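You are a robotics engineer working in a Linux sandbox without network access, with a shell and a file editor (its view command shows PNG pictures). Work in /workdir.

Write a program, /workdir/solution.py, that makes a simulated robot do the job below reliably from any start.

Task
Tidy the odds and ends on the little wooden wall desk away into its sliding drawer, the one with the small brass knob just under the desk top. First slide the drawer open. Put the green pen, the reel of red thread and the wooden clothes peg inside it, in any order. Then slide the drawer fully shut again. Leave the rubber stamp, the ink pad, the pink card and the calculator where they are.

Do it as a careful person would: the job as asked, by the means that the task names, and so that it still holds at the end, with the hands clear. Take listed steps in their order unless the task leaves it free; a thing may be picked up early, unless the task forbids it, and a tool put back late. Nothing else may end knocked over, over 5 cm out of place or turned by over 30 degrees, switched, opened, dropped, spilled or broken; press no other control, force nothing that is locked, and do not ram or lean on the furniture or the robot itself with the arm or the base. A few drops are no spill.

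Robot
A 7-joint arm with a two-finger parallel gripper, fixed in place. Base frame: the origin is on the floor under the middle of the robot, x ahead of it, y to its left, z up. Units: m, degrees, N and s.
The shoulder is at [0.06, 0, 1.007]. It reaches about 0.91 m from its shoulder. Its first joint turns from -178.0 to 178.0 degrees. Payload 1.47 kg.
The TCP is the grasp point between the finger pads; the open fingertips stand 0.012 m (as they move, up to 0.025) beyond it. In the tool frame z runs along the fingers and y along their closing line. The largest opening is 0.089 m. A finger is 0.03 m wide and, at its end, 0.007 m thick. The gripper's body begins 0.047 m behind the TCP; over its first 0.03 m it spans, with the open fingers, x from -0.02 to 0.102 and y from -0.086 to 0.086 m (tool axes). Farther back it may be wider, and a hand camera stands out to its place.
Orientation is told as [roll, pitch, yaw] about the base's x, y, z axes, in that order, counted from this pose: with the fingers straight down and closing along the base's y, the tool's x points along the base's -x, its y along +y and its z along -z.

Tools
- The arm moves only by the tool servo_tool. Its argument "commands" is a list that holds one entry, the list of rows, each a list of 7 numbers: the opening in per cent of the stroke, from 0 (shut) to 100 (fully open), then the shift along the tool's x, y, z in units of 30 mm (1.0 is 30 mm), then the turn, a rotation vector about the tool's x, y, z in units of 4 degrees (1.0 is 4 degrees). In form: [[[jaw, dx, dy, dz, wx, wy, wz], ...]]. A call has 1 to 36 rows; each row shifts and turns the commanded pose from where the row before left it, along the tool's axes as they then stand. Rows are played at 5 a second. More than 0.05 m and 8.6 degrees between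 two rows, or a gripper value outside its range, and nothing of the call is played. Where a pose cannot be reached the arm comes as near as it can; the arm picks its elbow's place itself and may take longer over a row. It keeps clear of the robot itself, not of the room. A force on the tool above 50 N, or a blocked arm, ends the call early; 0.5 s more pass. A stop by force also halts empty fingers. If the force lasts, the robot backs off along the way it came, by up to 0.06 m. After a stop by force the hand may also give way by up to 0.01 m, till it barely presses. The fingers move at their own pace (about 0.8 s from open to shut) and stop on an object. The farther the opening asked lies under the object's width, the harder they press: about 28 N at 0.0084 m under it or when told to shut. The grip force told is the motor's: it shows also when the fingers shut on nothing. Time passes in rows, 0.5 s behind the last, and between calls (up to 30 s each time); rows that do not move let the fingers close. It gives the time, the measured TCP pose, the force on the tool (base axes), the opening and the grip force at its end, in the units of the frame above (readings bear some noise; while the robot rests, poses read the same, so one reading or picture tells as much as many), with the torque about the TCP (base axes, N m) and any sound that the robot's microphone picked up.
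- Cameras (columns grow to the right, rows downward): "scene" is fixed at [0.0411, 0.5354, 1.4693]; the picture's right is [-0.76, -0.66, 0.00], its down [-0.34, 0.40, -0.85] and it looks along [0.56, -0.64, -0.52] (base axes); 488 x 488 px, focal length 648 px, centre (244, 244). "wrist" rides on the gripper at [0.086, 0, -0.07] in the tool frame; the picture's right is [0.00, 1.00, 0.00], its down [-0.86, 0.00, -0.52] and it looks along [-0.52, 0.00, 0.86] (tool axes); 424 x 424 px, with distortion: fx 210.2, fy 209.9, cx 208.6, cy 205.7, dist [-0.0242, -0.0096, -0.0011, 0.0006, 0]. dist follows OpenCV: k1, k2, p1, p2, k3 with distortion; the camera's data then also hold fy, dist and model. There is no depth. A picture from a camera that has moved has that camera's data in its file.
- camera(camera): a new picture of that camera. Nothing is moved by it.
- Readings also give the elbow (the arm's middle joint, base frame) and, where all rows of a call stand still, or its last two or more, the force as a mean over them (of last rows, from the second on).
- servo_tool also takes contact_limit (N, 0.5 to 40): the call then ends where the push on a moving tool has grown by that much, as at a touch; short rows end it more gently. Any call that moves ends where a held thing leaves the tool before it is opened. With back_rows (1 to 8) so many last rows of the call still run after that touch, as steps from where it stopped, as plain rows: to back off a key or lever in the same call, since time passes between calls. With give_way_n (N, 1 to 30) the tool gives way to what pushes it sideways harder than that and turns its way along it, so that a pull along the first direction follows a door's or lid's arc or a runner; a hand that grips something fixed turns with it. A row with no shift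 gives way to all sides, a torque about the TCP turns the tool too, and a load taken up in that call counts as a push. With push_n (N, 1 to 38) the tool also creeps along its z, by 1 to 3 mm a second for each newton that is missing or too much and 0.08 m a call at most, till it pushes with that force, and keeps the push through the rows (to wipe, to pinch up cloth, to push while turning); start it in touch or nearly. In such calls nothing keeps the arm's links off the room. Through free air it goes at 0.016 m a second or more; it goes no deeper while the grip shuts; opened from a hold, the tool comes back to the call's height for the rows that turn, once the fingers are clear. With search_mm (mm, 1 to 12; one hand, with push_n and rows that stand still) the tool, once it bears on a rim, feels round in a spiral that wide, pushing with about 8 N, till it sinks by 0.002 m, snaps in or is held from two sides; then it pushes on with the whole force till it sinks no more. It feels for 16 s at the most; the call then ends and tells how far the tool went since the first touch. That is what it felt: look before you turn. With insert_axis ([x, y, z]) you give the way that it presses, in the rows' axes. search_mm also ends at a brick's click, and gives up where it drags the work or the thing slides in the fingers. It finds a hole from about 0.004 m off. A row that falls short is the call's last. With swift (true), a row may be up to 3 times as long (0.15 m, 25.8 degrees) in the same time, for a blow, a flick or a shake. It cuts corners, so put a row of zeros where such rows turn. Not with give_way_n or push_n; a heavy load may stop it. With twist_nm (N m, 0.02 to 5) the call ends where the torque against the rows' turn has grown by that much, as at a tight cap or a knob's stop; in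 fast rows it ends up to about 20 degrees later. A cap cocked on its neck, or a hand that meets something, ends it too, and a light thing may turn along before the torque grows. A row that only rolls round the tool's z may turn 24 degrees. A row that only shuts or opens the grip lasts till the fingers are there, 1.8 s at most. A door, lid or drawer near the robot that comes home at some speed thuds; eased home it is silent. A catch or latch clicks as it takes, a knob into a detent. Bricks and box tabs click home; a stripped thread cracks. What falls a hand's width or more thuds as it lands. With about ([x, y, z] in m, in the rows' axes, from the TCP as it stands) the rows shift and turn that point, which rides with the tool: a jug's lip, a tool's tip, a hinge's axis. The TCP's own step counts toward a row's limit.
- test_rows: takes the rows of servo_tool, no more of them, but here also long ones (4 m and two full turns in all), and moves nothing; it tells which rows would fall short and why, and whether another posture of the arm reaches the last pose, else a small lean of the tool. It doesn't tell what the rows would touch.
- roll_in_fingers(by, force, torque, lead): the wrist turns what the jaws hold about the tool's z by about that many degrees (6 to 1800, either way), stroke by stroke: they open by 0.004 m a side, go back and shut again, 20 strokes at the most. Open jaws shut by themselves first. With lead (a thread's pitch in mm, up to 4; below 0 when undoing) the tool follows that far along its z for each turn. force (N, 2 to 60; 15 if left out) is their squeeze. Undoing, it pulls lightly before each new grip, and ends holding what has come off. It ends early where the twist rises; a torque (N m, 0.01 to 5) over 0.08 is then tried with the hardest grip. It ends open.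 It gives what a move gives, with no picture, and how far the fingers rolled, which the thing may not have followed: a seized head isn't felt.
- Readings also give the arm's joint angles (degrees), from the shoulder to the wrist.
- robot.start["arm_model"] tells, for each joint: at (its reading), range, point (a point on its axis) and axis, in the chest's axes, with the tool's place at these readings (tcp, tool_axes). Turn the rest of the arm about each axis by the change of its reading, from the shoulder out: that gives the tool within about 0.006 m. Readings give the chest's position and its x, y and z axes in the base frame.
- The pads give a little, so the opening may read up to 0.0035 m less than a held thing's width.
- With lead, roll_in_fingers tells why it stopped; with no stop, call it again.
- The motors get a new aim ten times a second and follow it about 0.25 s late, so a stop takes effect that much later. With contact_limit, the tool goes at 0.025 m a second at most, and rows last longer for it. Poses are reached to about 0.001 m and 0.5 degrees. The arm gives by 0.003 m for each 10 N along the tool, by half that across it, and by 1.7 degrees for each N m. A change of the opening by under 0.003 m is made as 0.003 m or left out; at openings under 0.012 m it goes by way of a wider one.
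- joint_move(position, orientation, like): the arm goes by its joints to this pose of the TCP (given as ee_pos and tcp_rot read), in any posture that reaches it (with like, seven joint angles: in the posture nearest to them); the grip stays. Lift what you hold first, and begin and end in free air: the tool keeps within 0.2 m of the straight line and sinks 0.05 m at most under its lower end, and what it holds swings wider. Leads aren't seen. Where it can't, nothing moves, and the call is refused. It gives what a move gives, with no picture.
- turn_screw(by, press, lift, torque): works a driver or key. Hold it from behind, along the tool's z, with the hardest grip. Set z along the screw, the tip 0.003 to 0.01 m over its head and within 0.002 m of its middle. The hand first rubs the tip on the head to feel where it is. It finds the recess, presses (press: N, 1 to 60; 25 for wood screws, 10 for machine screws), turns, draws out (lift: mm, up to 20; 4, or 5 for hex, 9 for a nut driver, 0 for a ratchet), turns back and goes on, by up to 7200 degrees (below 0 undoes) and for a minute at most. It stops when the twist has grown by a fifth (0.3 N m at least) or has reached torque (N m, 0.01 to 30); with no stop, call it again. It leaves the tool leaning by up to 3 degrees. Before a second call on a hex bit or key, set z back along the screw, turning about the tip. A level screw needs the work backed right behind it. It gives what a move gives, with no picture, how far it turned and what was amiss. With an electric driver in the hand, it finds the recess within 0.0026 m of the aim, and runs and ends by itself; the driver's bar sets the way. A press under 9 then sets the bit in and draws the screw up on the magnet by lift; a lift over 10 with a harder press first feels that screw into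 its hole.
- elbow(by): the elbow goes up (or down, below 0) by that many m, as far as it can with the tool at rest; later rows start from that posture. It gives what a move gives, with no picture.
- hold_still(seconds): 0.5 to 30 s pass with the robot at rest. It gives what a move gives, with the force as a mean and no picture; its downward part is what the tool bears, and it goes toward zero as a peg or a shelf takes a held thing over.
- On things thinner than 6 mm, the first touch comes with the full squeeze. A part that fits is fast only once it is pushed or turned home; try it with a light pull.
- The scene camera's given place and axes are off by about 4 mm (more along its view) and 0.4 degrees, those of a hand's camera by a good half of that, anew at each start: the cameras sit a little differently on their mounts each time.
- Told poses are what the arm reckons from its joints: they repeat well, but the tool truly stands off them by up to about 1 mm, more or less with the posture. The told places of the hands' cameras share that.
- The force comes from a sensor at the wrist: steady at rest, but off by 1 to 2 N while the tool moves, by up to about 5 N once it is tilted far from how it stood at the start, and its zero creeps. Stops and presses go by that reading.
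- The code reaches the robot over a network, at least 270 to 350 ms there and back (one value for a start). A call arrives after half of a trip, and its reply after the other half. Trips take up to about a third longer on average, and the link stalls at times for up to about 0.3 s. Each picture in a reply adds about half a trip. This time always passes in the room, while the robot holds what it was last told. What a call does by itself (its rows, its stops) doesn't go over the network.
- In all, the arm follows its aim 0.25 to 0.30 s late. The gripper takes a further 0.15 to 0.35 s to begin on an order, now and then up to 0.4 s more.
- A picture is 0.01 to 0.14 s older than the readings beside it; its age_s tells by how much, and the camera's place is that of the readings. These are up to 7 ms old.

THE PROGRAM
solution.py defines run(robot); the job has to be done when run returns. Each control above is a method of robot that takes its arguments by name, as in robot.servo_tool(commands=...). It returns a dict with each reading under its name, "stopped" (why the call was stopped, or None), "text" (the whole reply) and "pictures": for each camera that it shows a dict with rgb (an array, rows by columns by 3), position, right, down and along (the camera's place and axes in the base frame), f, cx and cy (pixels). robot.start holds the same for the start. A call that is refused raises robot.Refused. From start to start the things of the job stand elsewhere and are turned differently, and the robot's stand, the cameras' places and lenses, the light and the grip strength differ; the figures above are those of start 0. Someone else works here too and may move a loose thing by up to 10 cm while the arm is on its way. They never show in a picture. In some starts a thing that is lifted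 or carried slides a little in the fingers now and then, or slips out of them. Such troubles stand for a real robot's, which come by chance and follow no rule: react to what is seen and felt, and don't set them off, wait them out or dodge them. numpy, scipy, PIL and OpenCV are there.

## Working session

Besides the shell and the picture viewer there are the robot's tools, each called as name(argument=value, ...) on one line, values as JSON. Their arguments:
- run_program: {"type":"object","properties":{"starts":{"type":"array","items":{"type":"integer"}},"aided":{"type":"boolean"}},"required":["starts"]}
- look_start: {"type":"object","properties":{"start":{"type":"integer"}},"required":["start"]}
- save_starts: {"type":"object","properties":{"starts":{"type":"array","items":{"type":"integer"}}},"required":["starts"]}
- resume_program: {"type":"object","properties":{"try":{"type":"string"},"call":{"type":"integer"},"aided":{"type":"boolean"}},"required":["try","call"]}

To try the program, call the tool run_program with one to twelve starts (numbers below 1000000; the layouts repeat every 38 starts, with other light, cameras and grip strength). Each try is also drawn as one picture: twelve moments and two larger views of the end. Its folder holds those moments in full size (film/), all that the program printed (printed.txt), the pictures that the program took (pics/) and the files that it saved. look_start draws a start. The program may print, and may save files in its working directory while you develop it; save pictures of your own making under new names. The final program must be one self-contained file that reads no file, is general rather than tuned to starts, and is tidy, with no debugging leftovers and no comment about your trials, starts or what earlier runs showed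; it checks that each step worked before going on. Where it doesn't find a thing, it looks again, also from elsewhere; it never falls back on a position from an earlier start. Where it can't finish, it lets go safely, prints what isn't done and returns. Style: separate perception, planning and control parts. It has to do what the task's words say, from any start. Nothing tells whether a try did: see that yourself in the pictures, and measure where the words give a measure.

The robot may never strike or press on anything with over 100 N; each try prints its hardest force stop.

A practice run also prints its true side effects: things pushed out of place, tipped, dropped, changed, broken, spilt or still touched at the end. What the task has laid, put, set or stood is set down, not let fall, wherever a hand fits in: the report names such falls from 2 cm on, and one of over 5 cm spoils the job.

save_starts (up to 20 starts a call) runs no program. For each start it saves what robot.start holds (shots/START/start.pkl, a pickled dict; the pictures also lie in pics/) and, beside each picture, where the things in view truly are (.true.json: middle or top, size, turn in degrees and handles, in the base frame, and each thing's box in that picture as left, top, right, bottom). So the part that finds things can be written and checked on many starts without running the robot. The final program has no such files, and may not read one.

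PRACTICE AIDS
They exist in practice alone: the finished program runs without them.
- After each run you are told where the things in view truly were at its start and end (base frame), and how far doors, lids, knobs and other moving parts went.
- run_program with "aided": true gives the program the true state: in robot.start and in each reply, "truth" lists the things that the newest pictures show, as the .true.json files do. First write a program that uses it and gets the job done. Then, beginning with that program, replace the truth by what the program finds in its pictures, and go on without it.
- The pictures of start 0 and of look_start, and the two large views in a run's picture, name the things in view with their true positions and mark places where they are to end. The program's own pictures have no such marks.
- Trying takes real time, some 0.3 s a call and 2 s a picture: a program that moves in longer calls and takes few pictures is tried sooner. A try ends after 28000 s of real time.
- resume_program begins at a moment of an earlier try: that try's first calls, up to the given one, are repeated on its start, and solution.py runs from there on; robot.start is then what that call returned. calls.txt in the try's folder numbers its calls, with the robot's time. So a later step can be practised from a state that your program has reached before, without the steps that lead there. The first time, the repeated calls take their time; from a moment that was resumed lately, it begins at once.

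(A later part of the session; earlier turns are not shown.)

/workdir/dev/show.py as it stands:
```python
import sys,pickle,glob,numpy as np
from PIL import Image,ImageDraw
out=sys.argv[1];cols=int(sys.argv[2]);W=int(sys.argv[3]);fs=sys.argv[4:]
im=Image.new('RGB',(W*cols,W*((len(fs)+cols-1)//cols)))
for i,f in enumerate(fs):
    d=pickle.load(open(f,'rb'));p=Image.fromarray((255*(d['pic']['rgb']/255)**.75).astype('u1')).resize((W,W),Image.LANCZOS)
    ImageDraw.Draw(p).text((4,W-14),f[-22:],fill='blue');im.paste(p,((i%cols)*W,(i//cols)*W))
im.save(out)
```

```bash
cd /workdir; cat > dev/qsum.py <<'E'
import sys,re,numpy as np
for d in sys.argv[1:]:
    L=open(d+'/log.txt').read().split('\n')
    Q=np.array([eval(re.search(r' q (\[.*?\])',l).group(1)) for l in L if ' q [' in l][1:])
    F=np.array([eval(re.search(r' F (\[.*?\])',l).group(1)) for l in L if ' F [' in l])
    print(d,'min',Q.min(0),'max',Q.max(0),'Fmax',abs(F).max(0))
    for l in L:
        if 'REFUSED' in l or '{' in l or ('stop' in l.lower() and 'force on the tool changed' not in l) or ('test' in l and 'every row' not in l): print('    ',re.sub(r' p \[.*? o ',' o ',l)[:260])
E
python3 dev/qsum.py runs/006*; grep -h "^shut\|^touch\|^down" runs/006*/log.txt | cut -c1-40 | tr '\n' ' '
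```

```text
runs/006_start12 min [  -7  -10  -15   56  -48   14 -167] max [ 19  47  10 142  11  87   5] Fmax [15.4  4.2  7. ]
     105 run/shift/move 215.3 o 0.0216 q [8, 26, -4, 116, -31, 22, -150] stopped in row 21: the force on the tool changed by as much as was ask {'heard': 'thud'}
runs/006_start14 min [  10  -18  -29   74  -50   15 -164] max [ 38  39  -1 150  19  87   6] Fmax [15.2  3.   7.3]
runs/006_start17 min [  60  -29  -45   96  -59   18 -162] max [107  24   0 160  15  88 -63] Fmax [11.3 12.4  6.6]
runs/006_start4 min [  15   -9  -20   59  -46   23 -163] max [ 43  45   8 140  13  87 -70] Fmax [15.3  3.   7. ]
runs/006_start7 min [ -53  -38  -68  103  -31   12 -161] max [ 34  19  -6 167  61  90 167] Fmax [10.3  7.8  7.5]
     44 <module>/run/move 95.5 o 0.0 q [-43, -6, -22, 139, -4, 48, -108] stopped in row 5: the held thing left the tool; the commanded pose is  {'heard': 'thud'}
runs/006_start8 min [  -9  -10  -13   56  -50   16 -167] max [ 18  46  14 142  10  87   7] Fmax [14.1  1.9  6.9]
     105 run/shift/move 212.7 o 0.0218 q [2, 26, 1, 116, -36, 23, -147] stopped in row 21: the force on the tool changed by as much as was ask {'heard': 'thud'}
touch height -0.00011094729650962254 down [ 0.00024026  0.00080503 -0.0001    touch height 0.0001627232668675871 down [-4.65725079e-06 -2.02096219e-04 -2 touch height -0.0003193799560649163 down [ 0.0006985  -0.00050348  0.0002    shut 0.004398746577091835 touch height 0.00014249840696277383 touch height 0.0004899031731995795 down [ 0.00044465 -0.00060104  0.0018    touch height 0.0007431934018587438 down [0.00084273 0.00080418 0.0004    ] shut 0.003294421386278487 touch height 0.0008849725735221164 down [ 4.36931618e-04 -1.14879659e-03 -1 touch height 0.00091604717828285 down [ 0.00055314  0.00048459 -0.0002    touch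 height 0.00068993978249271 down [ 3.59808166e-04 -7.56684257e-04  1 shut 0.003243903534668936 touch height 0.0003207134362554487 down [ 0.00025239  0.00013358 -0.0014    touch height 0.0004365791906925237 down [-8.06109030e-04  2.00347695e-04  1 touch height 0.0004915378277784016 down [ 6.90053699e-04 -5.01055417e-04  1 shut 0.0016048856134894453 touch height -0.00042636579144013365 touch height -0.0005154935474380451 down [0.00032593 0.00020101 0.0016    ] touch height -0.00025680659814125706 down [ 1.28219599e-03 -5.44797326e-04  1 shut 0.003643685211992879 touch height 0.0003475631121157563 down [-2.84258236e-05  4.36372934e-04 -1 touch height 0.0006365791906925017 down [ 5.73027045e-04 -9.94767061e-05  2 touch height 0.00025346049696356454 down [-2.26448595e-04 -8.99825467e-04  1 shut 0.004292672271485231 
```

```bash
cd /workdir; f(){ sed 's/run\///; s/<module>\///; s/stopped in row/STOP/' $1 | cut -c1-230 | awk -v a=$2 -v b=$3 '$1+0>=a && $1+0<=b'; }; f runs/006_start14/log.txt 37 47; echo; f runs/006_start7/log.txt 37 48; grep -o "{'heard.*" runs/006_start7/log.txt; echo;  f runs/006_start12/log.txt 101 108; python3 dev/show.py pics/a.png 4 400 runs/006_start14/c036.pkl runs/006_start14/c04[3-9].pkl runs/006_start7/c04[6-9].pkl runs/006_start7/c05[0].pkl 2>&1 | tail -1; ls runs/006_start14/c0[345]* runs/006_start7/c0[345]* | tr '\n' ' '
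```

```text
37 shift/move 68.8 p [0.6704, -0.0297, 0.8861] [-0.1, -0.2, -80.3] F [-0.1, -0.7, -0.3] o 0.0403 q [11, 33, -17, 87, 10, 62, -108]  
38 grip 70.4 p [0.6704, -0.0293, 0.8858] [0.0, -0.1, -80.3] F [-0.2, -0.3, 0.1] o 0.0101 q [11, 33, -17, 87, 10, 62, -109]  
39 move 73.2 p [0.67, -0.0305, 0.9047] [0.0, -0.1, -80.3] F [-0.2, -0.1, -0.4] o 0.0101 q [10, 31, -17, 86, 10, 64, -108]  
40 move 76.8 p [0.5173, -0.0438, 0.9035] [-0.1, -0.2, -89.9] F [-0.2, -0.3, -0.1] o 0.0101 q [15, 3, -20, 125, 1, 53, -96]  
41 move 81.2 p [0.5174, -0.0441, 0.8251] [0.0, 0.0, -90.0] F [-0.1, -0.1, 0.0] o 0.0095 q [13, 11, -19, 130, 6, 40, -100] STOP 18: the force on the tool changed by as much as was ask 
42 grip 82.7 p [0.5169, -0.0437, 0.8255] [0.1, 0.0, -90.0] F [-0.1, -0.2, 0.0] o 0.0223 q [13, 11, -19, 130, 5, 40, -99]  
43 shift/move 84.6 p [0.517, -0.0439, 0.8758] [0.1, -0.1, -90.0] F [0.0, -0.3, 0.2] o 0.0223 q [14, 5, -19, 127, 2, 48, -97]  
44 look camera wrist
45 move 86.7 p [0.5167, -0.0433, 0.9548] [0.1, -0.1, -90.0] F [0.0, 0.0, 0.1] o 0.0223 q [13, -2, -19, 121, -1, 61, -95]  
46 move 89.6 p [0.5671, 0.0696, 0.9947] [0.0, -0.1, -10.2] F [-0.1, -0.3, -0.1] o 0.0884 q [18, 7, -10, 104, 1, 69, -163]  
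47 look camera wrist

37 move 80.4 p [0.347, -0.4585, 0.8941] [0.0, 0.1, -124.8] F [0.5, -0.1, 0.1] o 0.0413 q [-42, 18, -18, 107, 7, 56, -118]  
38 move 84.2 p [0.347, -0.4588, 0.8834] [-0.1, 0.1, -124.8] F [0.1, 0.4, 0.9] o 0.0413 q [-42, 19, -17, 107, 7, 54, -118] STOP 15: the force on the tool changed by as much as was ask 
39 look camera wrist
40 shift/move 85.8 p [0.3471, -0.4585, 0.8856] [0.0, 0.1, -124.8] F [0.1, -0.2, 0.0] o 0.0413 q [-42, 19, -17, 107, 7, 55, -118]  
41 grip 87.7 p [0.3471, -0.4585, 0.8854] [0.0, 0.1, -125.3] F [0.2, -0.2, -0.1] o 0.0099 q [-42, 19, -18, 107, 7, 55, -118]  
42 move 90.4 p [0.347, -0.458, 0.9037] [0.0, 0.1, -125.4] F [0.4, -0.2, -0.3] o 0.0099 q [-42, 18, -18, 106, 6, 57, -117]  
43 move 93.9 p [0.229, -0.363, 0.9035] [-0.3, -0.1, -134.6] F [0.0, -0.4, -0.2] o 0.0099 q [-43, -9, -22, 137, -4, 52, -107]  
44 move 95.5 p [0.2293, -0.3632, 0.8803] [-0.3, -0.1, -134.6] F [0.3, -0.1, -0.3] o 0.0 q [-43, -6, -22, 139, -4, 48, -108] STOP 5: the held thing left the tool; the commanded pose is  {'heard': 'thud'}
45 grip 97.2 p [0.2293, -0.3632, 0.8802] [-0.3, -0.1, -134.6] F [0.2, -0.2, 0.0] o 0.0227 q [-43, -6, -22, 139, -4, 47, -108]  
46 shift/move 99.1 p [0.2286, -0.3624, 0.9302] [-0.3, -0.1, -134.6] F [0.3, -0.4, 0.2] o 0.0227 q [-42, -12, -22, 135, -5, 56, -106]  
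47 look camera wrist
48 move 100.6 p [0.2295, -0.3629, 0.9552] [-0.2, -0.1, -134.6] F [0.0, 0.1, -0.2] o 0.0227 q [-42, -13, -21, 132, -6, 61, -106]  
{'heard': 'thud'}

101 regrip/grip 204.5 p [0.5687, 0.0234, 0.8109] [-12.8, -20.7, 4.5] F [-0.2, -0.1, 0.0] o 0.0216 q [14, 14, -12, 135, -42, 14, -139]  
102 regrip/shift/move 205.5 p [0.5687, 0.0233, 0.8109] [-12.8, -20.7, 4.4] F [0.2, -0.1, 0.2] o 0.0216 q [14, 14, -12, 135, -42, 14, -139]  
103 shift/move 208.0 p [0.6022, 0.0233, 0.8107] [-12.7, -19.8, 4.3] F [-15.2, -0.1, 7.0] o 0.0216 q [11, 19, -8, 127, -36, 17, -145]  
104 shift/move 210.2 p [0.6361, 0.0235, 0.8107] [-12.7, -19.6, 4.2] F [-15.2, -0.2, 2.8] o 0.0216 q [9, 24, -5, 120, -33, 20, -149]  
105 shift/move 215.3 p [0.6514, 0.0236, 0.8103] [-12.8, -19.1, 4.2] F [-1.0, -0.4, 0.0] o 0.0216 q [8, 26, -4, 116, -31, 22, -150] STOP 21: the force on the tool changed by as much as was ask {'heard': 'thud'}
106 shift/move 216.4 p [0.6514, 0.0236, 0.8103] [-12.8, -19.1, 4.2] F [-0.4, -0.4, 0.0] o 0.0216 q [8, 26, -4, 116, -31, 22, -150]  
107 grip 217.8 p [0.6514, 0.0236, 0.8103] [-12.8, -19.1, 4.2] F [-0.5, -0.1, -0.1] o 0.0464 q [8, 26, -4, 116, -31, 22, -150]  
108 move 219.5 p [0.5982, 0.0221, 0.8349] [-12.9, -19.6, 4.3] F [0.2, 0.1, 0.1] o 0.0464 q [8, 15, -5, 128, -34, 21, -148]  
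runs/006_start14/c030.pkl runs/006_start14/c033.pkl runs/006_start14/c036.pkl runs/006_start14/c044.pkl runs/006_start14/c047.pkl runs/006_start14/c049.pkl runs/006_start14/c052.pkl runs/006_start14/c055.pkl runs/006_start7/c031.pkl runs/006_start7/c033.pkl runs/006_start7/c036.pkl runs/006_start7/c039.pkl runs/006_start7/c047.pkl runs/006_start7/c050.pkl runs/006_start7/c052.pkl runs/006_start7/c055.pkl runs/006_start7/c058.pkl 
```

```bash
cd /workdir; cat dev/parts/0_head.py; cat dev/aided_perc.py; cat dev/parts/2_plan.py
```

```text
"""Put the pen, the thread reel and the clothes peg away in the drawer of the wall desk.

Parts, in order: geometry, perception (pictures to places), planning (places to hand poses),
control (hand poses to robot calls) and the job, which ties them together.

Places are given in the desk frame: its origin is the middle of the knob's head with the drawer
shut, x points into the desk, y to the left and z up. Units are metres, degrees and newtons.
"""
import itertools
from dataclasses import dataclass, field, replace

import cv2
import numpy as np
from scipy.spatial.transform import Rotation

# ======================================================================================
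# Geometry
# ======================================================================================

# Build of the desk.
DESK_HEIGHT = 0.86          # a first guess, until the knob has been seen from two sides
TOP_Z = 0.065
TOP_FRONT, TOP_BACK, TOP_HALF_WIDTH = 0.014, 0.304, 0.245
FLOOR_Z, RIM_Z = -0.033, 0.040
INNER_FRONT, INNER_BACK, INNER_HALF_WIDTH = 0.035, 0.245, 0.200
KNOB_WIDTH = 0.021

# Length, width and height of the things as they lie or stand, in the order they are put away.
SIZES = {
    "pen": (0.142, 0.011, 0.010),
    "clothes peg": (0.072, 0.013, 0.010),
    "thread reel": (0.029, 0.029, 0.040),
}
REEL_ON_SIDE = (0.040, 0.029, 0.029)

# Build of the hand.
STROKE = 0.089
FINGERS_DOWN = np.diag([-1.0, 1.0, -1.0])
UP = np.array([0.0, 0.0, 1.0])


def about_z(degrees):
    cos, sin = np.cos(np.radians(degrees)), np.sin(np.radians(degrees))
    return np.array([[cos, -sin, 0.0], [sin, cos, 0.0], [0.0, 0.0, 1.0]])


def bearing(vector):
    return np.degrees(np.arctan2(vector[1], vector[0]))


def wrapped(angle, middle=0.0, period=360.0):
    """The equivalent of the angle that lies nearest to middle."""
    return (angle - middle + period / 2) % period - period / 2 + middle


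def tip_reach(opening):
    """How far the fingertips stand beyond the TCP: they swing forward as they close."""
    return np.sqrt(0.055 ** 2 - (opening / 2 - 0.009) ** 2) - 0.030


def box_corners(xs, ys, zs):
    return np.array(list(itertools.product(xs, ys, zs)))


def hand_boxes(opening):
    """The hand's parts as boxes (x, y and z spans) in the tool frame."""
    gap, tip = opening / 2, tip_reach(opening)
    boxes = [((-0.022, 0.022), (-0.056, 0.056), (-0.080, -0.047)),
             ((-0.056, 0.040), (-0.056, 0.056), (-0.150, -0.080)),
             ((0.070, 0.116), (-0.022, 0.022), (-0.100, -0.060))]
    for side in (-1, 1):
        for outer, near, far in ((0.008, 0.0, 0.020), (0.014, 0.020, 0.036),
                                 (0.026, 0.036, 0.050), (0.040, 0.050, 0.075)):
            boxes.append(((-0.015, 0.015), (side * gap, side * (gap + outer)), (tip - far, tip - near)))
    return boxes


@dataclass
class Frame:
    """An upright frame, given in the base frame."""
    origin: np.ndarray
    yaw: float

    def to_base(self, points):
        return np.asarray(points, float) @ about_z(self.yaw).T + self.origin

    def from_base(self, points):
        return (np.asarray(points, float) - self.origin) @ about_z(self.yaw)


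@dataclass
class Pose:
    """A pose of the tool: turned by yaw from fingers-down, then leant so that the fingers point
    along the level vector lean, by as many degrees as that vector is long."""
    position: np.ndarray
    yaw: float = 0.0
    lean: np.ndarray = field(default_factory=lambda: np.zeros(3))

    def __post_init__(self):
        self.position = np.asarray(self.position, float)
        self.lean = np.asarray(self.lean, float)

    @classmethod
    def from_axes(cls, position, axes):
        level = axes[:, 2] * [1, 1, 0]
        size = np.linalg.norm(level)
        pose = cls(position, 0.0, level / max(size, 1e-9) * np.degrees(np.arctan2(size, -axes[2, 2])))
        pose.yaw = bearing((pose.swing.T @ axes @ FINGERS_DOWN)[:, 0])
        return pose

    @property
    def swing(self):
        return Rotation.from_rotvec(np.cross(self.lean, UP), degrees=True).as_matrix()

    @property
    def axes(self):
        return self.swing @ about_z(self.yaw) @ FINGERS_DOWN

    def shifted(self, by):
        return replace(self, position=self.position + by)

    def backed_off(self, distance):
        return self.shifted(-distance * self.axes[:, 2])

    def towards(self, other, part):
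        return Pose(self.position + part * (other.position - self.position),
                    self.yaw + part * (other.yaw - self.yaw),
                    self.lean + part * (other.lean - self.lean))


@dataclass
class Thing:
    """Where a thing is: the middle of its footprint, and the bearing of its length."""
    name: str
    foot: np.ndarray
    yaw: float
    size: tuple

    @property
    def is_round(self):
        return self.size[0] == self.size[1]


PLAN_STEP = 0.002
PLAN = np.dstack(np.meshgrid(np.arange(-0.24, 0.36, PLAN_STEP), np.arange(-0.32, 0.32, PLAN_STEP), indexing="ij"))
def footprint(thing, margin=0.0):
    local = np.abs((PLAN - thing.foot[:2]) @ about_z(thing.yaw)[:2, :2])
    if thing.is_round:
        return np.linalg.norm(local, axis=-1) < thing.size[0] / 2 + margin
    return (local < np.array(thing.size[:2]) / 2 + margin).all(-1)
class View:
    def __init__(s,p): pass
    def hide(s,b): pass
# ======================================================================================
# Planning
# ======================================================================================

KNOB_IN_TOOL = np.array([-0.005, 0.0, 0.013])
KNOB_LEAN = 20.0            # keeps the hand's body off the edge of the desk top
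KNOB_ROLL = 12.0
WRIST_MARGIN = 18.0         # the wrist's range ends where the camera faces the shoulder
UPRIGHT_FROM = 0.085        # with the drawer this far out the hand can stand upright
OPEN_AIM, OPEN_ENOUGH = 0.192, 0.160
HOVER = 0.055
AMPLE_ROOM = 0.012

# The part of the drawer that each thing should take, so that room is left for the others.
BERTHS = {"pen": (-0.015, -0.13), "clothes peg": (0.015, -0.02), "thread reel": (-0.01, 0.04)}


def knob_pose(out, lean, shoulder):
    """The pose that holds the knob when the drawer is this far out.

    The hand is also rolled about the knob's axis, which keeps the wrist off its end stop."""
    side = 1.0 if shoulder[1] <= 0 else -1.0
    axes = Rotation.from_euler("yx", [-lean, -side * KNOB_ROLL], degrees=True).as_matrix() @ FINGERS_DOWN
    pose = Pose.from_axes([-out, 0.0, 0.0] - axes @ KNOB_IN_TOOL, axes)
    return replace(pose, yaw=wrapped(pose.yaw, 180 * (side - 1)))


def view_pose(position, lean, shoulder):
    """A pose to look at the desk from, with the camera on the robot's side of the hand."""
    outward = bearing(np.subtract(position, shoulder))
    return Pose(position, min(0.0, outward - WRIST_MARGIN), [lean, 0.0, 0.0])


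def box_points(xs, ys, zs, step=0.01):
    """Points on the faces of a box."""
    spans = [np.linspace(a, b, int(np.ceil(abs(b - a) / step)) + 1) for a, b in (xs, ys, zs)]
    points = box_corners(*spans)
    return points[((points == points.min(0)) | (points == points.max(0))).any(1)]


def hand_points(opening):
    return np.vstack([box_points(*box) for box in hand_boxes(opening)])


def thing_points(thing):
    length, width, height = thing.size
    points = box_points((-length / 2, length / 2), (-width / 2, width / 2), (0.0, height))
    return points @ about_z(thing.yaw).T + thing.foot


class Room:
    """Free space, from obstacles given as (mask over the plan, z of their top)."""

    def __init__(self, obstacles):
        self.layers = [(cv2.distanceTransform((~mask).astype(np.uint8), cv2.DIST_L2, 5) * PLAN_STEP, top)
                       for mask, top in obstacles if mask.any()]

    def clearance(self, points):
        """The least distance from any obstacle of the points along the last axis but one."""
        cells = np.rint((points[..., :2] - PLAN[0, 0]) / PLAN_STEP).astype(int)
        rows, columns = np.moveaxis(np.clip(cells, 0, np.array(PLAN.shape[:2]) - 1), -1, 0)
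        least = np.ones(points.shape[:-2])
        for distance, top in self.layers:
            gaps = np.hypot(distance[rows, columns], np.maximum(points[..., 2] - top, 0.0))
            least = np.minimum(least, gaps.min(-1))
        return least


def room_around(level, clutter, things, out):
    """The free space over the desk top or the drawer's floor, with the drawer this far out."""
    x, y = PLAN[..., 0], PLAN[..., 1]
    obstacles = [(clutter, level + 0.022), (x > TOP_BACK, 1.0)]
    obstacles += [(footprint(thing), thing.foot[2] + thing.size[2]) for thing in things]
    if level == FLOOR_Z:
        obstacles += [(x > TOP_FRONT, TOP_Z), (x < INNER_FRONT - out, RIM_Z),
                      (np.abs(y) > INNER_HALF_WIDTH, RIM_Z)]
    return Room(obstacles)


@dataclass
class Grasp:
    pose: Pose              # with the shut fingertips just above the surface
    opening: float


def tip_depth(pose, opening):
    """How far the lowest corner of the fingertips lies under the TCP."""
    half = opening / 2 + 0.007
    return -(box_corners((-0.015, 0.015), (-half, half), [tip_reach(opening)]) @ pose.axes[2]).min()


def grasp_pose(thing, yaw, lean, offset):
    pose = Pose(np.zeros(3), yaw, lean)
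    along = about_z(thing.yaw)[:, 0]
    aim = thing.foot + offset * along + UP * min(thing.size[2] / 2, 0.012)
    height = thing.foot[2] + tip_depth(pose, thing.size[1]) + 0.001
    fingers = pose.axes[:, 2]
    return replace(pose, position=aim + fingers * (height - aim[2]) / fingers[2])


def grasp_options(thing, room, shoulder, lean):
    """Grasps across the thing, the hand leaning away from the shoulder; the best comes first."""
    outward = bearing(thing.foot - shoulder)
    leaning = about_z(outward)[:, 0] * lean
    yaws = np.arange(0.0, 360.0, 15.0) if thing.is_round else thing.yaw + np.array([0.0, 180.0])
    play = max(thing.size[0] / 2 - 0.025, 0.0) * 0.6
    rated = []
    for spare in (0.030, 0.020, 0.012):
        opening = thing.size[1] + spare
        points = hand_points(opening)
        for yaw, offset in itertools.product(yaws, np.unique(np.linspace(-play, play, 7))):
            yaw = wrapped(yaw, outward - 180)
            pose = grasp_pose(thing, yaw, leaning, offset)
            placed = points @ pose.axes.T + pose.position
            clearance = min(room.clearance(placed), room.clearance(pose.backed_off(0.03).position
                                                                   + points @ pose.axes.T))
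            strain = abs(yaw + 90) / 90 + 3 * (abs(yaw - outward + 180) > 180 - WRIST_MARGIN)
            merit = min(clearance, 0.008) + 0.15 * spare - 0.1 * abs(offset) - 0.0006 * strain
            rated.append((merit, Grasp(pose, opening)))
    return [grasp for _, grasp in sorted(rated, key=lambda pair: -pair[0])]


def release_opening(thing):
    return thing.size[1] + 0.012


def set_down_options(thing, hold, room, out):
    """Poses that stand the held thing on a free part of the drawer's floor; the best comes first.

    hold is the hand's pose at the moment when the thing stood where thing says."""
    shape = np.vstack([hand_points(release_opening(thing)) @ hold.axes.T + hold.position,
                       thing_points(thing)]) - thing.foot
    spots = box_corners(np.arange(INNER_FRONT - out + 0.03, TOP_FRONT - 0.03, 0.005),
                        np.arange(-INNER_HALF_WIDTH, INNER_HALF_WIDTH, 0.005), [FLOOR_Z])
    berth = np.array(BERTHS[thing.name]) + [(INNER_FRONT - out + TOP_FRONT) / 2, 0.0]
    detour = np.linalg.norm(spots[:, :2] - berth, axis=1)
    rated = []
    for yaw in (-90.0, -75.0, -105.0, -55.0, -125.0, -270.0):
        turn = about_z(yaw - hold.yaw)
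        clearance = room.clearance(spots[:, None] + shape @ turn.T)
        merit = np.minimum(clearance, AMPLE_ROOM) - 0.03 * detour - 3e-5 * abs(yaw + 90)
        best = merit.argmax()
        pose = Pose(spots[best] + turn @ (hold.position - thing.foot), yaw, turn @ hold.lean)
        rated.append((merit[best], pose))
    return [pose for _, pose in sorted(rated, key=lambda pair: -pair[0])]


def carry_route(thing, hold, goal, room):
    """Poses that take the held thing off the desk, as low as is safe, to just above the goal."""
    shape = (np.vstack([hand_points(thing.size[1]) @ hold.axes.T + hold.position, thing_points(thing)])
             - hold.position) @ hold.axes
    for lift in np.arange(0.018, 0.08, 0.008):
        height = hold.position[2] + lift + TOP_Z - thing.foot[2]
        lifted = replace(hold, position=[*hold.position[:2], height])
        corner = replace(goal, position=[goal.position[0], np.clip(hold.position[1], -0.12, 0.12), height])
        over = replace(goal, position=[*goal.position[:2], height])
        passed = [a.towards(b, part) for a, b in ((lifted, corner), (corner, over))
                  for part in np.linspace(0.0, 1.0, 16)]
        if min(room.clearance(shape @ pose.axes.T + pose.position) for pose in passed) > AMPLE_ROOM:
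            break
    return [lifted, corner, over]
```

```bash
cd /workdir; cat dev/parts/3_ctrl.py; cat dev/logwrap.py; cat dev/aided_job.py
```

```text
# ======================================================================================
# Control
# ======================================================================================

BRISK, STEADY, SLOW, CREEP = 0.030, 0.015, 0.005, 0.001     # shift per row
GIVE = np.array([0.00015, 0.00015, 0.0003])                 # m per N along the tool's axes
MAX_ROWS = 36


class Arm:
    """Moves the hand between poses given in the current frame."""

    def __init__(self, robot):
        self.robot = robot
        self.reading = robot.start
        self.frame = Frame(np.zeros(3), 0.0)
        self.jaw = STROKE
        self.base_shoulder = np.add(robot.start["chest position"], robot.start["arm_model"]["point"][1])

    @property
    def shoulder(self):
        return self.frame.from_base(self.base_shoulder)

    @property
    def base_axes(self):
        return Rotation.from_euler("xyz", self.reading["tcp_rot"], degrees=True).as_matrix() @ FINGERS_DOWN

    @property
    def pose(self):
        """The tool's pose; its yaw also tells which way round the wrist is wound."""
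        pose = Pose.from_axes(self.frame.from_base(self.reading["ee_pos"]),
                              about_z(-self.frame.yaw) @ self.base_axes)
        pose.yaw = wrapped(pose.yaw, self.outward(pose) - 180 - self.reading["joint angles"][6])
        return pose

    @property
    def opening(self):
        return self.reading["opening"]

    @property
    def force(self):
        return np.array(self.reading["contact_force"]) @ about_z(self.frame.yaw)

    def outward(self, pose):
        return bearing(pose.position - self.shoulder)

    def rows(self, poses, step, turn):
        rows, last = [], self.pose
        for goal in poses:
            angle = abs(goal.yaw - last.yaw) + np.linalg.norm(goal.lean - last.lean)
            count = int(np.ceil(max(np.linalg.norm(goal.position - last.position) / step, angle / turn, 1)))
            chain = [last.towards(goal, i / count) for i in range(count + 1)]
            for a, b in zip(chain, chain[1:]):
                shift = a.axes.T @ (b.position - a.position) / 0.030
                spin = Rotation.from_matrix(a.axes.T @ b.axes).as_rotvec(degrees=True) / 4.0
                rows.append([100 * self.jaw / STROKE, *shift.tolist(), *spin.tolist()])
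            last = goal
        return rows

    def can_reach(self, *poses):
        rows = self.rows(poses, 0.25, 45.0)
        return "every row is in reach" in self.robot.test_rows(commands=[rows])["text"]

    def move(self, *poses, step=BRISK, turn=8.0, guard=None):
        """Go through the poses. Tells whether the move ran to its end without being stopped."""
        rows = self.rows(poses, step, turn)
        options = {} if guard is None else {"contact_limit": guard}
        for first in range(0, len(rows), MAX_ROWS):
            self.reading = self.robot.servo_tool(commands=[rows[first:first + MAX_ROWS]], **options)
            if self.reading["stopped"]:
                return False
        return True

    def is_at(self, pose, within=0.005):
        now = self.pose
        return (np.linalg.norm(now.position - pose.position) < within
                and Rotation.from_matrix(now.axes.T @ pose.axes).magnitude() < np.radians(4))

    def shift(self, by, **options):
        return self.move(self.pose.shifted(by), **options)

    def grip(self, opening):
        self.jaw = opening
        self.reading = self.robot.servo_tool(commands=[[[100 * opening / STROKE] + [0.0] * 6]])

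    def relief(self):
        """The shift that takes the load off the hand."""
        axes = self.pose.axes
        return axes @ (GIVE * (self.force @ axes))

    def straighten(self, pose):
        """Take the pose with the elbow up and the wrist within its range."""
        like = [wrapped(self.outward(pose) + self.frame.yaw), 0.0, 0.0, 100.0, 0.0, 80.0,
                float(np.clip(self.outward(pose) - 180 - pose.yaw, -170, 170))]
        axes = about_z(self.frame.yaw) @ pose.axes @ FINGERS_DOWN
        try:
            self.reading = self.robot.joint_move(
                position=self.frame.to_base(pose.position).tolist(), like=like,
                orientation=Rotation.from_matrix(axes).as_euler("xyz", degrees=True).tolist())
        except self.robot.Refused:
            self.move(pose)

    def look(self, camera="wrist"):
        return self.view(self.robot.camera(camera=camera)["pictures"][camera], camera)

    def view(self, picture, camera):
        view = View(picture)
        if camera == "wrist":
            view.hide([box_points(*box) @ self.base_axes.T + self.reading["ee_pos"]
                       for box in hand_boxes(self.opening)])
        return view



import pickle, sys as _sys
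class Logged:
    def __init__(s, robot):
        s.r=robot; s.start=robot.start; s.Refused=robot.Refused; s.last=robot.start; s.n=0; s.truth=robot.start.get('truth'); s.f=open('log.txt','w')
    def note(s,*a): print(*a,file=s.f,flush=True)
    def __getattr__(s,name):
        def call(**k):
            who='/'.join(_sys._getframe(i).f_code.co_name for i in (4,3,2) if _depth()>i+1)
            s.n+=1
            try: l=getattr(s.r,name)(**k)
            except s.Refused as e:
                s.note(s.n,who,name,'REFUSED',e); raise
            if l.get('truth'): s.truth=l['truth']
            if name=='camera':
                pickle.dump(dict(pic=l['pictures'][k['camera']],cam=k['camera'],truth=l.get('truth'),who=who,reading={a:b for a,b in s.last.items() if a not in('pictures','truth','arm_model')}),open(f'c{s.n:03d}.pkl','wb'))
                s.note(s.n,who,'camera',k['camera'])
            elif name=='test_rows': s.note(s.n,who,'test',l['text'][:150])
            else:
                s.last=l
                known=('pictures','text','truth','chest position','chest axes','clock','ee_pos','tcp_rot','contact_force','moment','opening','gripper_force','joint angles','elbow','stopped',"joints allow a turn about the tool's z of",'mean force')
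                s.note(s.n,who,l['clock'],'p',l['ee_pos'],l['tcp_rot'],'F',l['contact_force'],'o',l['opening'],'q',[round(q) for q in l['joint angles']],(l['stopped'] or '')[:70],{a:b for a,b in l.items() if a not in known and not a.startswith('stopped')} or '')
            return l
        return call
def _depth():
    f=_sys._getframe(); n=0
    while f: n+=1; f=f.f_back
    return n-1
def run(robot):
    robot=Logged(robot); arm=Arm(robot); rng=np.random.default_rng(int(robot.start['ee_pos'][0]*1e4))
    d=[t for t in robot.truth if 'drawer' in t['name']][0]
    yaw=bearing(-np.array(d['axis'])); desk=Frame(np.array(d['handles'][0])+about_z(yaw)[:,0]*0.003,yaw)
    arm.frame=Frame(desk.origin+about_z(yaw)@[0,0.002,0],yaw+0.5)
    def vp(x,y,z,lean=0): return view_pose([x,y,z],lean,arm.shoulder)
    def kp(o,l): return knob_pose(o,l,arm.shoulder)
    st=vp(-0.13,0,0.32); now=arm.pose
    arm.move(replace(st,yaw=now.yaw+arm.outward(st)-arm.outward(now))); arm.straighten(st); arm.look()
    arm.move(vp(0.03,0,0.24,12)); arm.look()
    arm.jaw=0.046
    arm.move(replace(kp(0,0),position=[-0.07,0,0.16]),(kp(0,20).shifted([-0.05,0,0.03]))); arm.look()
    arm.move((kp(0,20)),step=SLOW,guard=6); arm.grip(0); arm.shift(arm.relief())
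    x0=arm.pose.position[0]
    def slide(dist):
        n=int(np.ceil(abs(dist)/0.04)); goal=arm.pose.position[0]+dist
        for i in range(n):
            r=arm.relief()*[0,1,1]
            arm.shift(r+[(goal-arm.pose.position[0])/(n-i),0,0],step=SLOW,guard=40 if i==0 else 15)
        arm.shift(arm.relief())
    def regrip(lean):
        arm.grip(0.034); p=arm.pose; k=p.position+p.axes@KNOB_IN_TOOL
        q=kp(0,lean); q=replace(q,position=k-q.axes@KNOB_IN_TOOL)
        arm.move(q,step=SLOW,turn=4); arm.grip(0); arm.shift(arm.relief())
    slide(-0.085); regrip(0); slide(-0.107); arm.grip(0.046)
    p=arm.pose; out=-(p.position+p.axes@KNOB_IN_TOOL)[0]
    arm.move(p.shifted([0,0,0.06])); arm.look(); arm.shift([0,0,0.06])
    arm.frame=desk
    def things():
        o={}
        for t in robot.truth:
            if t['name'] in SIZES:
                f=desk.from_base([*t['centre'][:2],t['foot_top_z'][0]]); sz=SIZES[t['name']]
                if t['name']=='thread reel' and t['tilt']>45: sz=REEL_ON_SIDE
                o[t['name']]=Thing(t['name'],f,t['yaw']-desk.yaw,sz)
        return o
    x,y=PLAN[...,0],PLAN[...,1]
    cl_top=(x>0.135)&(y<0.13); cl_fl=(y>0.065)&(x>0.1-out)
    for name in SIZES:
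        arm.jaw=STROKE
        arm.move(vp(-0.04,0,0.2))
        if abs(arm.reading['joint angles'][2])>45: arm.straighten(vp(-0.04,0,0.2))
        arm.look(); T=things()
        arm.move(vp(0.03,0,0.24,12)); arm.look(); T.update(things())
        th=T[name]
        if th.foot[2]<0.03: continue
        top=room_around(TOP_Z,cl_top,[t for t in T.values() if t is not th and t.foot[2]>0.03],out)
        fl=room_around(FLOOR_Z,cl_fl,[t for t in T.values() if t is not th and t.foot[2]<0.03],out)
        for lean in (0,10,20,30):
            g=grasp_options(th,top,arm.shoulder,lean)[0]
            far=about_z(arm.outward(g.pose))[:,0]*0.015
            if arm.can_reach(g.pose.backed_off(HOVER).shifted(far),g.pose.shifted(far)): break
        robot.note('grasp',name,g)
        arm.jaw=g.opening
        arm.move(g.pose.backed_off(0.11),g.pose.backed_off(HOVER)); arm.look()
        robot.note('hover truth',things().get(name))
        arm.move(g.pose.backed_off(0.008),step=SLOW,guard=4)
        arm.move(g.pose.backed_off(-0.006),step=CREEP,guard=3); arm.look()
        p=arm.pose; robot.note('touch height',p.position[2]-tip_depth(p,arm.opening)-TOP_Z)
        arm.shift(UP*(0.001+max(0,tip_depth(p,th.size[1])-tip_depth(p,arm.opening)))); arm.grip(0)
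        hold=arm.pose
        goal=set_down_options(th,hold,fl,out)[0]; route=carry_route(th,hold,goal,top); robot.note('goal',goal,'lift',route[0].position[2]-hold.position[2])
        ok=arm.move(route[0],step=SLOW*2) and arm.move(*route[1:],step=STEADY)
        if ok: ok=arm.move(goal.shifted(UP*0.012),step=SLOW,guard=4)
        if ok: arm.move(goal.shifted(-UP*0.008),step=CREEP,guard=3); robot.note('down',arm.pose.position-goal.position)
        arm.grip(release_opening(th)); arm.shift(UP*0.05,step=SLOW*2); arm.look()
        arm.move(replace(arm.pose,position=[*arm.pose.position[:2],0.16]))
    arm.jaw=STROKE
    arm.move(vp(-0.04,0,0.2)); arm.look()
    arm.jaw=0.046; k=kp(out,0); arm.move(replace(kp(0,0),position=[-0.07,0,0.16]))
    arm.move(k.shifted(UP*0.13),k.shifted(UP*0.06)); arm.look(); arm.move(k,step=SLOW,guard=6); arm.grip(0); arm.shift(arm.relief())
    slide(out-0.085); regrip(20)
    arm.shift([0.04,0,0],step=SLOW,guard=40); arm.shift(arm.relief()*[0,1,1]+[x0-arm.pose.position[0]-0.01,0,0],step=SLOW,guard=15)
    arm.shift([0.025,0,0],step=CREEP,guard=10); robot.note('shut',arm.pose.position[0]-x0)
    arm.shift(arm.relief()); arm.grip(0.046)
    arm.move((kp(0,20).shifted([-0.05,0,0.03])),step=STEADY); arm.look()
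    arm.jaw=STROKE
    arm.move(replace(kp(0,0),position=[-0.07,0,0.16]),vp(0.03,0,0.24,12)); arm.look()
```

```bash
cd /workdir; cat dev/t4.py; cat dev/cam.py; cat dev/data.py; cat dev/show.py; cat dev/mm.py; cat dev/qsum.py; ls dev runs
```

```text
from cam import *
from data import *
import time,glob
def chroma(rgb):
    f=cv2.GaussianBlur(rgb.astype('f4'),(0,0),1.0)+4
    l=np.log(f); return l[...,0]-l[...,1],l[...,1]-l[...,2],f.mean(-1)
def classes(c):
    a,b,v=chroma(c.rgb)
    wood=(np.hypot(a-.39,b-.29)<.16)&(v>14)&(v<110)
    blue=(a<-.18)&(b<-.1)&(b>-.5)
    pink=(a>.4)&(b<-.02)&(v>35)
    return np.dstack([wood,blue,pink]).astype('f4')
def sample(c,img,P):
    q=(P-c.pos)@c.A.T
    uv=c.proj(P).astype('f4'); bad=(q[...,2]<.02)|(np.hypot(q[...,0],q[...,1])>1.6*q[...,2]); uv[bad]=-9
    return cv2.remap(img,uv[...,0],uv[...,1],cv2.INTER_LINEAR)
def find(cs,res=.01):
    X,Y=np.meshgrid(np.arange(-.12,.4,res),np.arange(-.32,.321,res),indexing='ij')
    top=(X>0)&(X<.29)&(abs(Y)<.245); back=X>.29
    T=np.dstack([1.*top-1.*back-.5*(~top&~back),1.*back-1.*top,4.*top-4.*~top]).astype('f4')
    cl=[classes(c) for c in cs]; best=[]
    xs=np.arange(.1,1.35,res);ys=np.arange(-.8,.8,res)
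    G=np.stack(np.broadcast_arrays(xs[:,None],ys[None,:],.86),-1)
    for yaw in range(-180,180,3):
        P=G@Rz(yaw).T
        m=sum(sample(c,k,P) for c,k in zip(cs,cl))
        s=cv2.matchTemplate(m,T,cv2.TM_CCORR)/top.sum()
        i,j=np.unravel_index(s.argmax(),s.shape)
        best.append((s[i,j],yaw,Rz(yaw)@[xs[i]+.12-.017,ys[j]+.32,0]))
    best.sort(key=lambda b:-b[0]); b=best[0]
    alt=[x for x in best if abs((x[1]-b[1]+180)%360-180)>30][0]
    return b,alt
np.set_printoptions(precision=3,suppress=True)
for s in range(20):
    st,k,yaw=start(s); cs=[Cam(st['pictures'][n]) for n in('scene','wrist')]
    t=time.time(); o=f'{s:2d}'
    for u in (cs,cs[:1],cs[1:]):
        b,alt=find(u); o+=f' | {b[0]:.2f} alt {alt[0]:.2f} yaw {b[1]-yaw:4.0f} {(Rz(-yaw)@(b[2]-k))[:2]*1000//1}'
    print(o,round(time.time()-t,1))
for f in sorted(glob.glob('../runs/004*/pics/002_wrist.png')):
    s=int(f.split('start')[1].split('/')[0]); st,k,yaw=start(s)
    b,alt=find([load(f)]); print(s,f'{b[0]:.2f} alt {alt[0]:.2f} yaw {b[1]-yaw:4.0f} {(Rz(-yaw)@(b[2]-k))[:2]*1000//1}')
import numpy as np, cv2, json, pickle
from PIL import Image
class Cam:
    def __init__(s,pic):
        s.rgb=np.asarray(pic['rgb']); s.pos=np.array(pic['position'],float)
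        s.A=np.array([pic['right'],pic['down'],pic['along']],float)
        s.K=np.array([[pic['f'],0,pic['cx']],[0,pic.get('fy',pic['f']),pic['cy']],[0,0,1.]])
        s.d=np.array(pic.get('dist',np.zeros(5)),float)
    def proj(s,P):
        q=(np.asarray(P,float)-s.pos)@s.A.T
        x,y=q[...,0]/q[...,2],q[...,1]/q[...,2]
        r2=x*x+y*y;k1,k2,p1,p2,k3=s.d
        g=1+k1*r2+k2*r2**2+k3*r2**3
        xd=x*g+2*p1*x*y+p2*(r2+2*x*x); yd=y*g+p1*(r2+2*y*y)+2*p2*x*y
        return np.stack([s.K[0,0]*xd+s.K[0,2],s.K[1,1]*yd+s.K[1,2]],-1)
    def ray(s,uv):
        n=cv2.undistortPoints(np.array(uv,float).reshape(-1,1,2),s.K,s.d).reshape(-1,2)
        return (np.c_[n,np.ones(len(n))]@s.A).squeeze()
    def onz(s,uv,z):
        r=s.ray(uv); return s.pos+r*((z-s.pos[2])/r[...,2])[...,None]
def load(path):
    j=json.load(open(path.replace('.png','.json'))); j['rgb']=np.array(Image.open(path).convert('RGB')); return Cam(j)
def tri(cs,uvs):
    M=np.zeros((3,3));b=np.zeros(3)
    for c,uv in zip(cs,uvs):
        r=c.ray(uv);r/=np.linalg.norm(r);Q=np.eye(3)-np.outer(r,r);M+=Q;b+=Q@c.pos
    return np.linalg.solve(M,b)
def ortho(c,o,ex,ey,xr,yr,res,grid=None):
    xs=np.arange(*xr,res);ys=np.arange(*yr,res)
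    P=np.array(o)+xs[None,:,None]*np.array(ex)+ys[:,None,None]*np.array(ey)
    uv=c.proj(P).astype('f4')
    im=cv2.remap(c.rgb,uv[...,0],uv[...,1],cv2.INTER_CUBIC)
    if grid:
        for x in np.arange(np.ceil(xr[0]/grid)*grid,xr[1],grid):
            i=int(round((x-xr[0])/res)); im[::4,min(i,im.shape[1]-1)]=(0,255,0); cv2.putText(im,f'{x*1000:.0f}',(i+2,12),0,0.4,(255,255,0))
        for y in np.arange(np.ceil(yr[0]/grid)*grid,yr[1],grid):
            i=int(round((y-yr[0])/res)); im[min(i,im.shape[0]-1),::4]=(0,255,0); cv2.putText(im,f'{y*1000:.0f}',(2,i-2),0,0.4,(255,255,0))
    return im
import json,pickle,os,numpy as np
def Rz(a):
    a=np.radians(a);return np.array([[np.cos(a),-np.sin(a),0],[np.sin(a),np.cos(a),0],[0,0,1]])
def start(s):
    st=pickle.load(open(f'/workdir/shots/{s}/start.pkl','rb'))
    T=json.load(open(f'/workdir/shots/{s}/pics/000_scene.true.json'))['things']
    d=[t for t in T if 'drawer' in t['name']][0]
    k=np.array(d['handles'][0]);yaw=np.degrees(np.arctan2(-d['axis'][1],-d['axis'][0]))
    return st,k,yaw
import sys,pickle,glob,numpy as np
from PIL import Image,ImageDraw
out=sys.argv[1];cols=int(sys.argv[2]);W=int(sys.argv[3]);fs=sys.argv[4:]
im=Image.new('RGB',(W*cols,W*((len(fs)+cols-1)//cols)))
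for i,f in enumerate(fs):
    d=pickle.load(open(f,'rb'));p=Image.fromarray((255*(d['pic']['rgb']/255)**.75).astype('u1')).resize((W,W),Image.LANCZOS)
    ImageDraw.Draw(p).text((4,W-14),f[-22:],fill='blue');im.paste(p,((i%cols)*W,(i//cols)*W))
im.save(out)
import sys
from PIL import Image,ImageDraw
out=sys.argv[1]; cols=int(sys.argv[2]); sc=float(sys.argv[3]); fs=sys.argv[4:]
ims=[Image.open(f).convert('RGB') for f in fs]
W=int(max(i.width for i in ims)*sc);H=int(max(i.height for i in ims)*sc)
im=Image.new('RGB',(W*cols,H*((len(ims)+cols-1)//cols)))
for i,p in enumerate(ims):
    p=p.resize((int(p.width*sc),int(p.height*sc)),Image.LANCZOS); ImageDraw.Draw(p).text((4,4),fs[i][-34:],fill='yellow')
    im.paste(p,((i%cols)*W,(i//cols)*H))
im.save(out)
import sys,re,numpy as np
for d in sys.argv[1:]:
    L=open(d+'/log.txt').read().split('\n')
    Q=np.array([eval(re.search(r' q (\[.*?\])',l).group(1)) for l in L if ' q [' in l][1:])
    F=np.array([eval(re.search(r' F (\[.*?\])',l).group(1)) for l in L if ' F [' in l])
    print(d,'min',Q.min(0),'max',Q.max(0),'Fmax',abs(F).max(0))
    for l in L:
        if 'REFUSED' in l or '{' in l or ('stop' in l.lower() and 'force on the tool changed' not in l) or ('test' in l and 'every row' not in l): print('    ',re.sub(r' p \[.*? o ',' o ',l)[:260])
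dev:
aided_job.py
aided_perc.py
base.py
cam.py
data.py
kin.py
logwrap.py
mm.py
parts
qsum.py
show.py
t1.py
t2.py
t3.py
t4.py
t5.py

runs:
002_start1
003_start16
004_start0
004_start17
004_start2
004_start7
004_start9
005_start0
005_start7
005_start9
006_start12
006_start14
006_start17
006_start4
006_start7
006_start8
```

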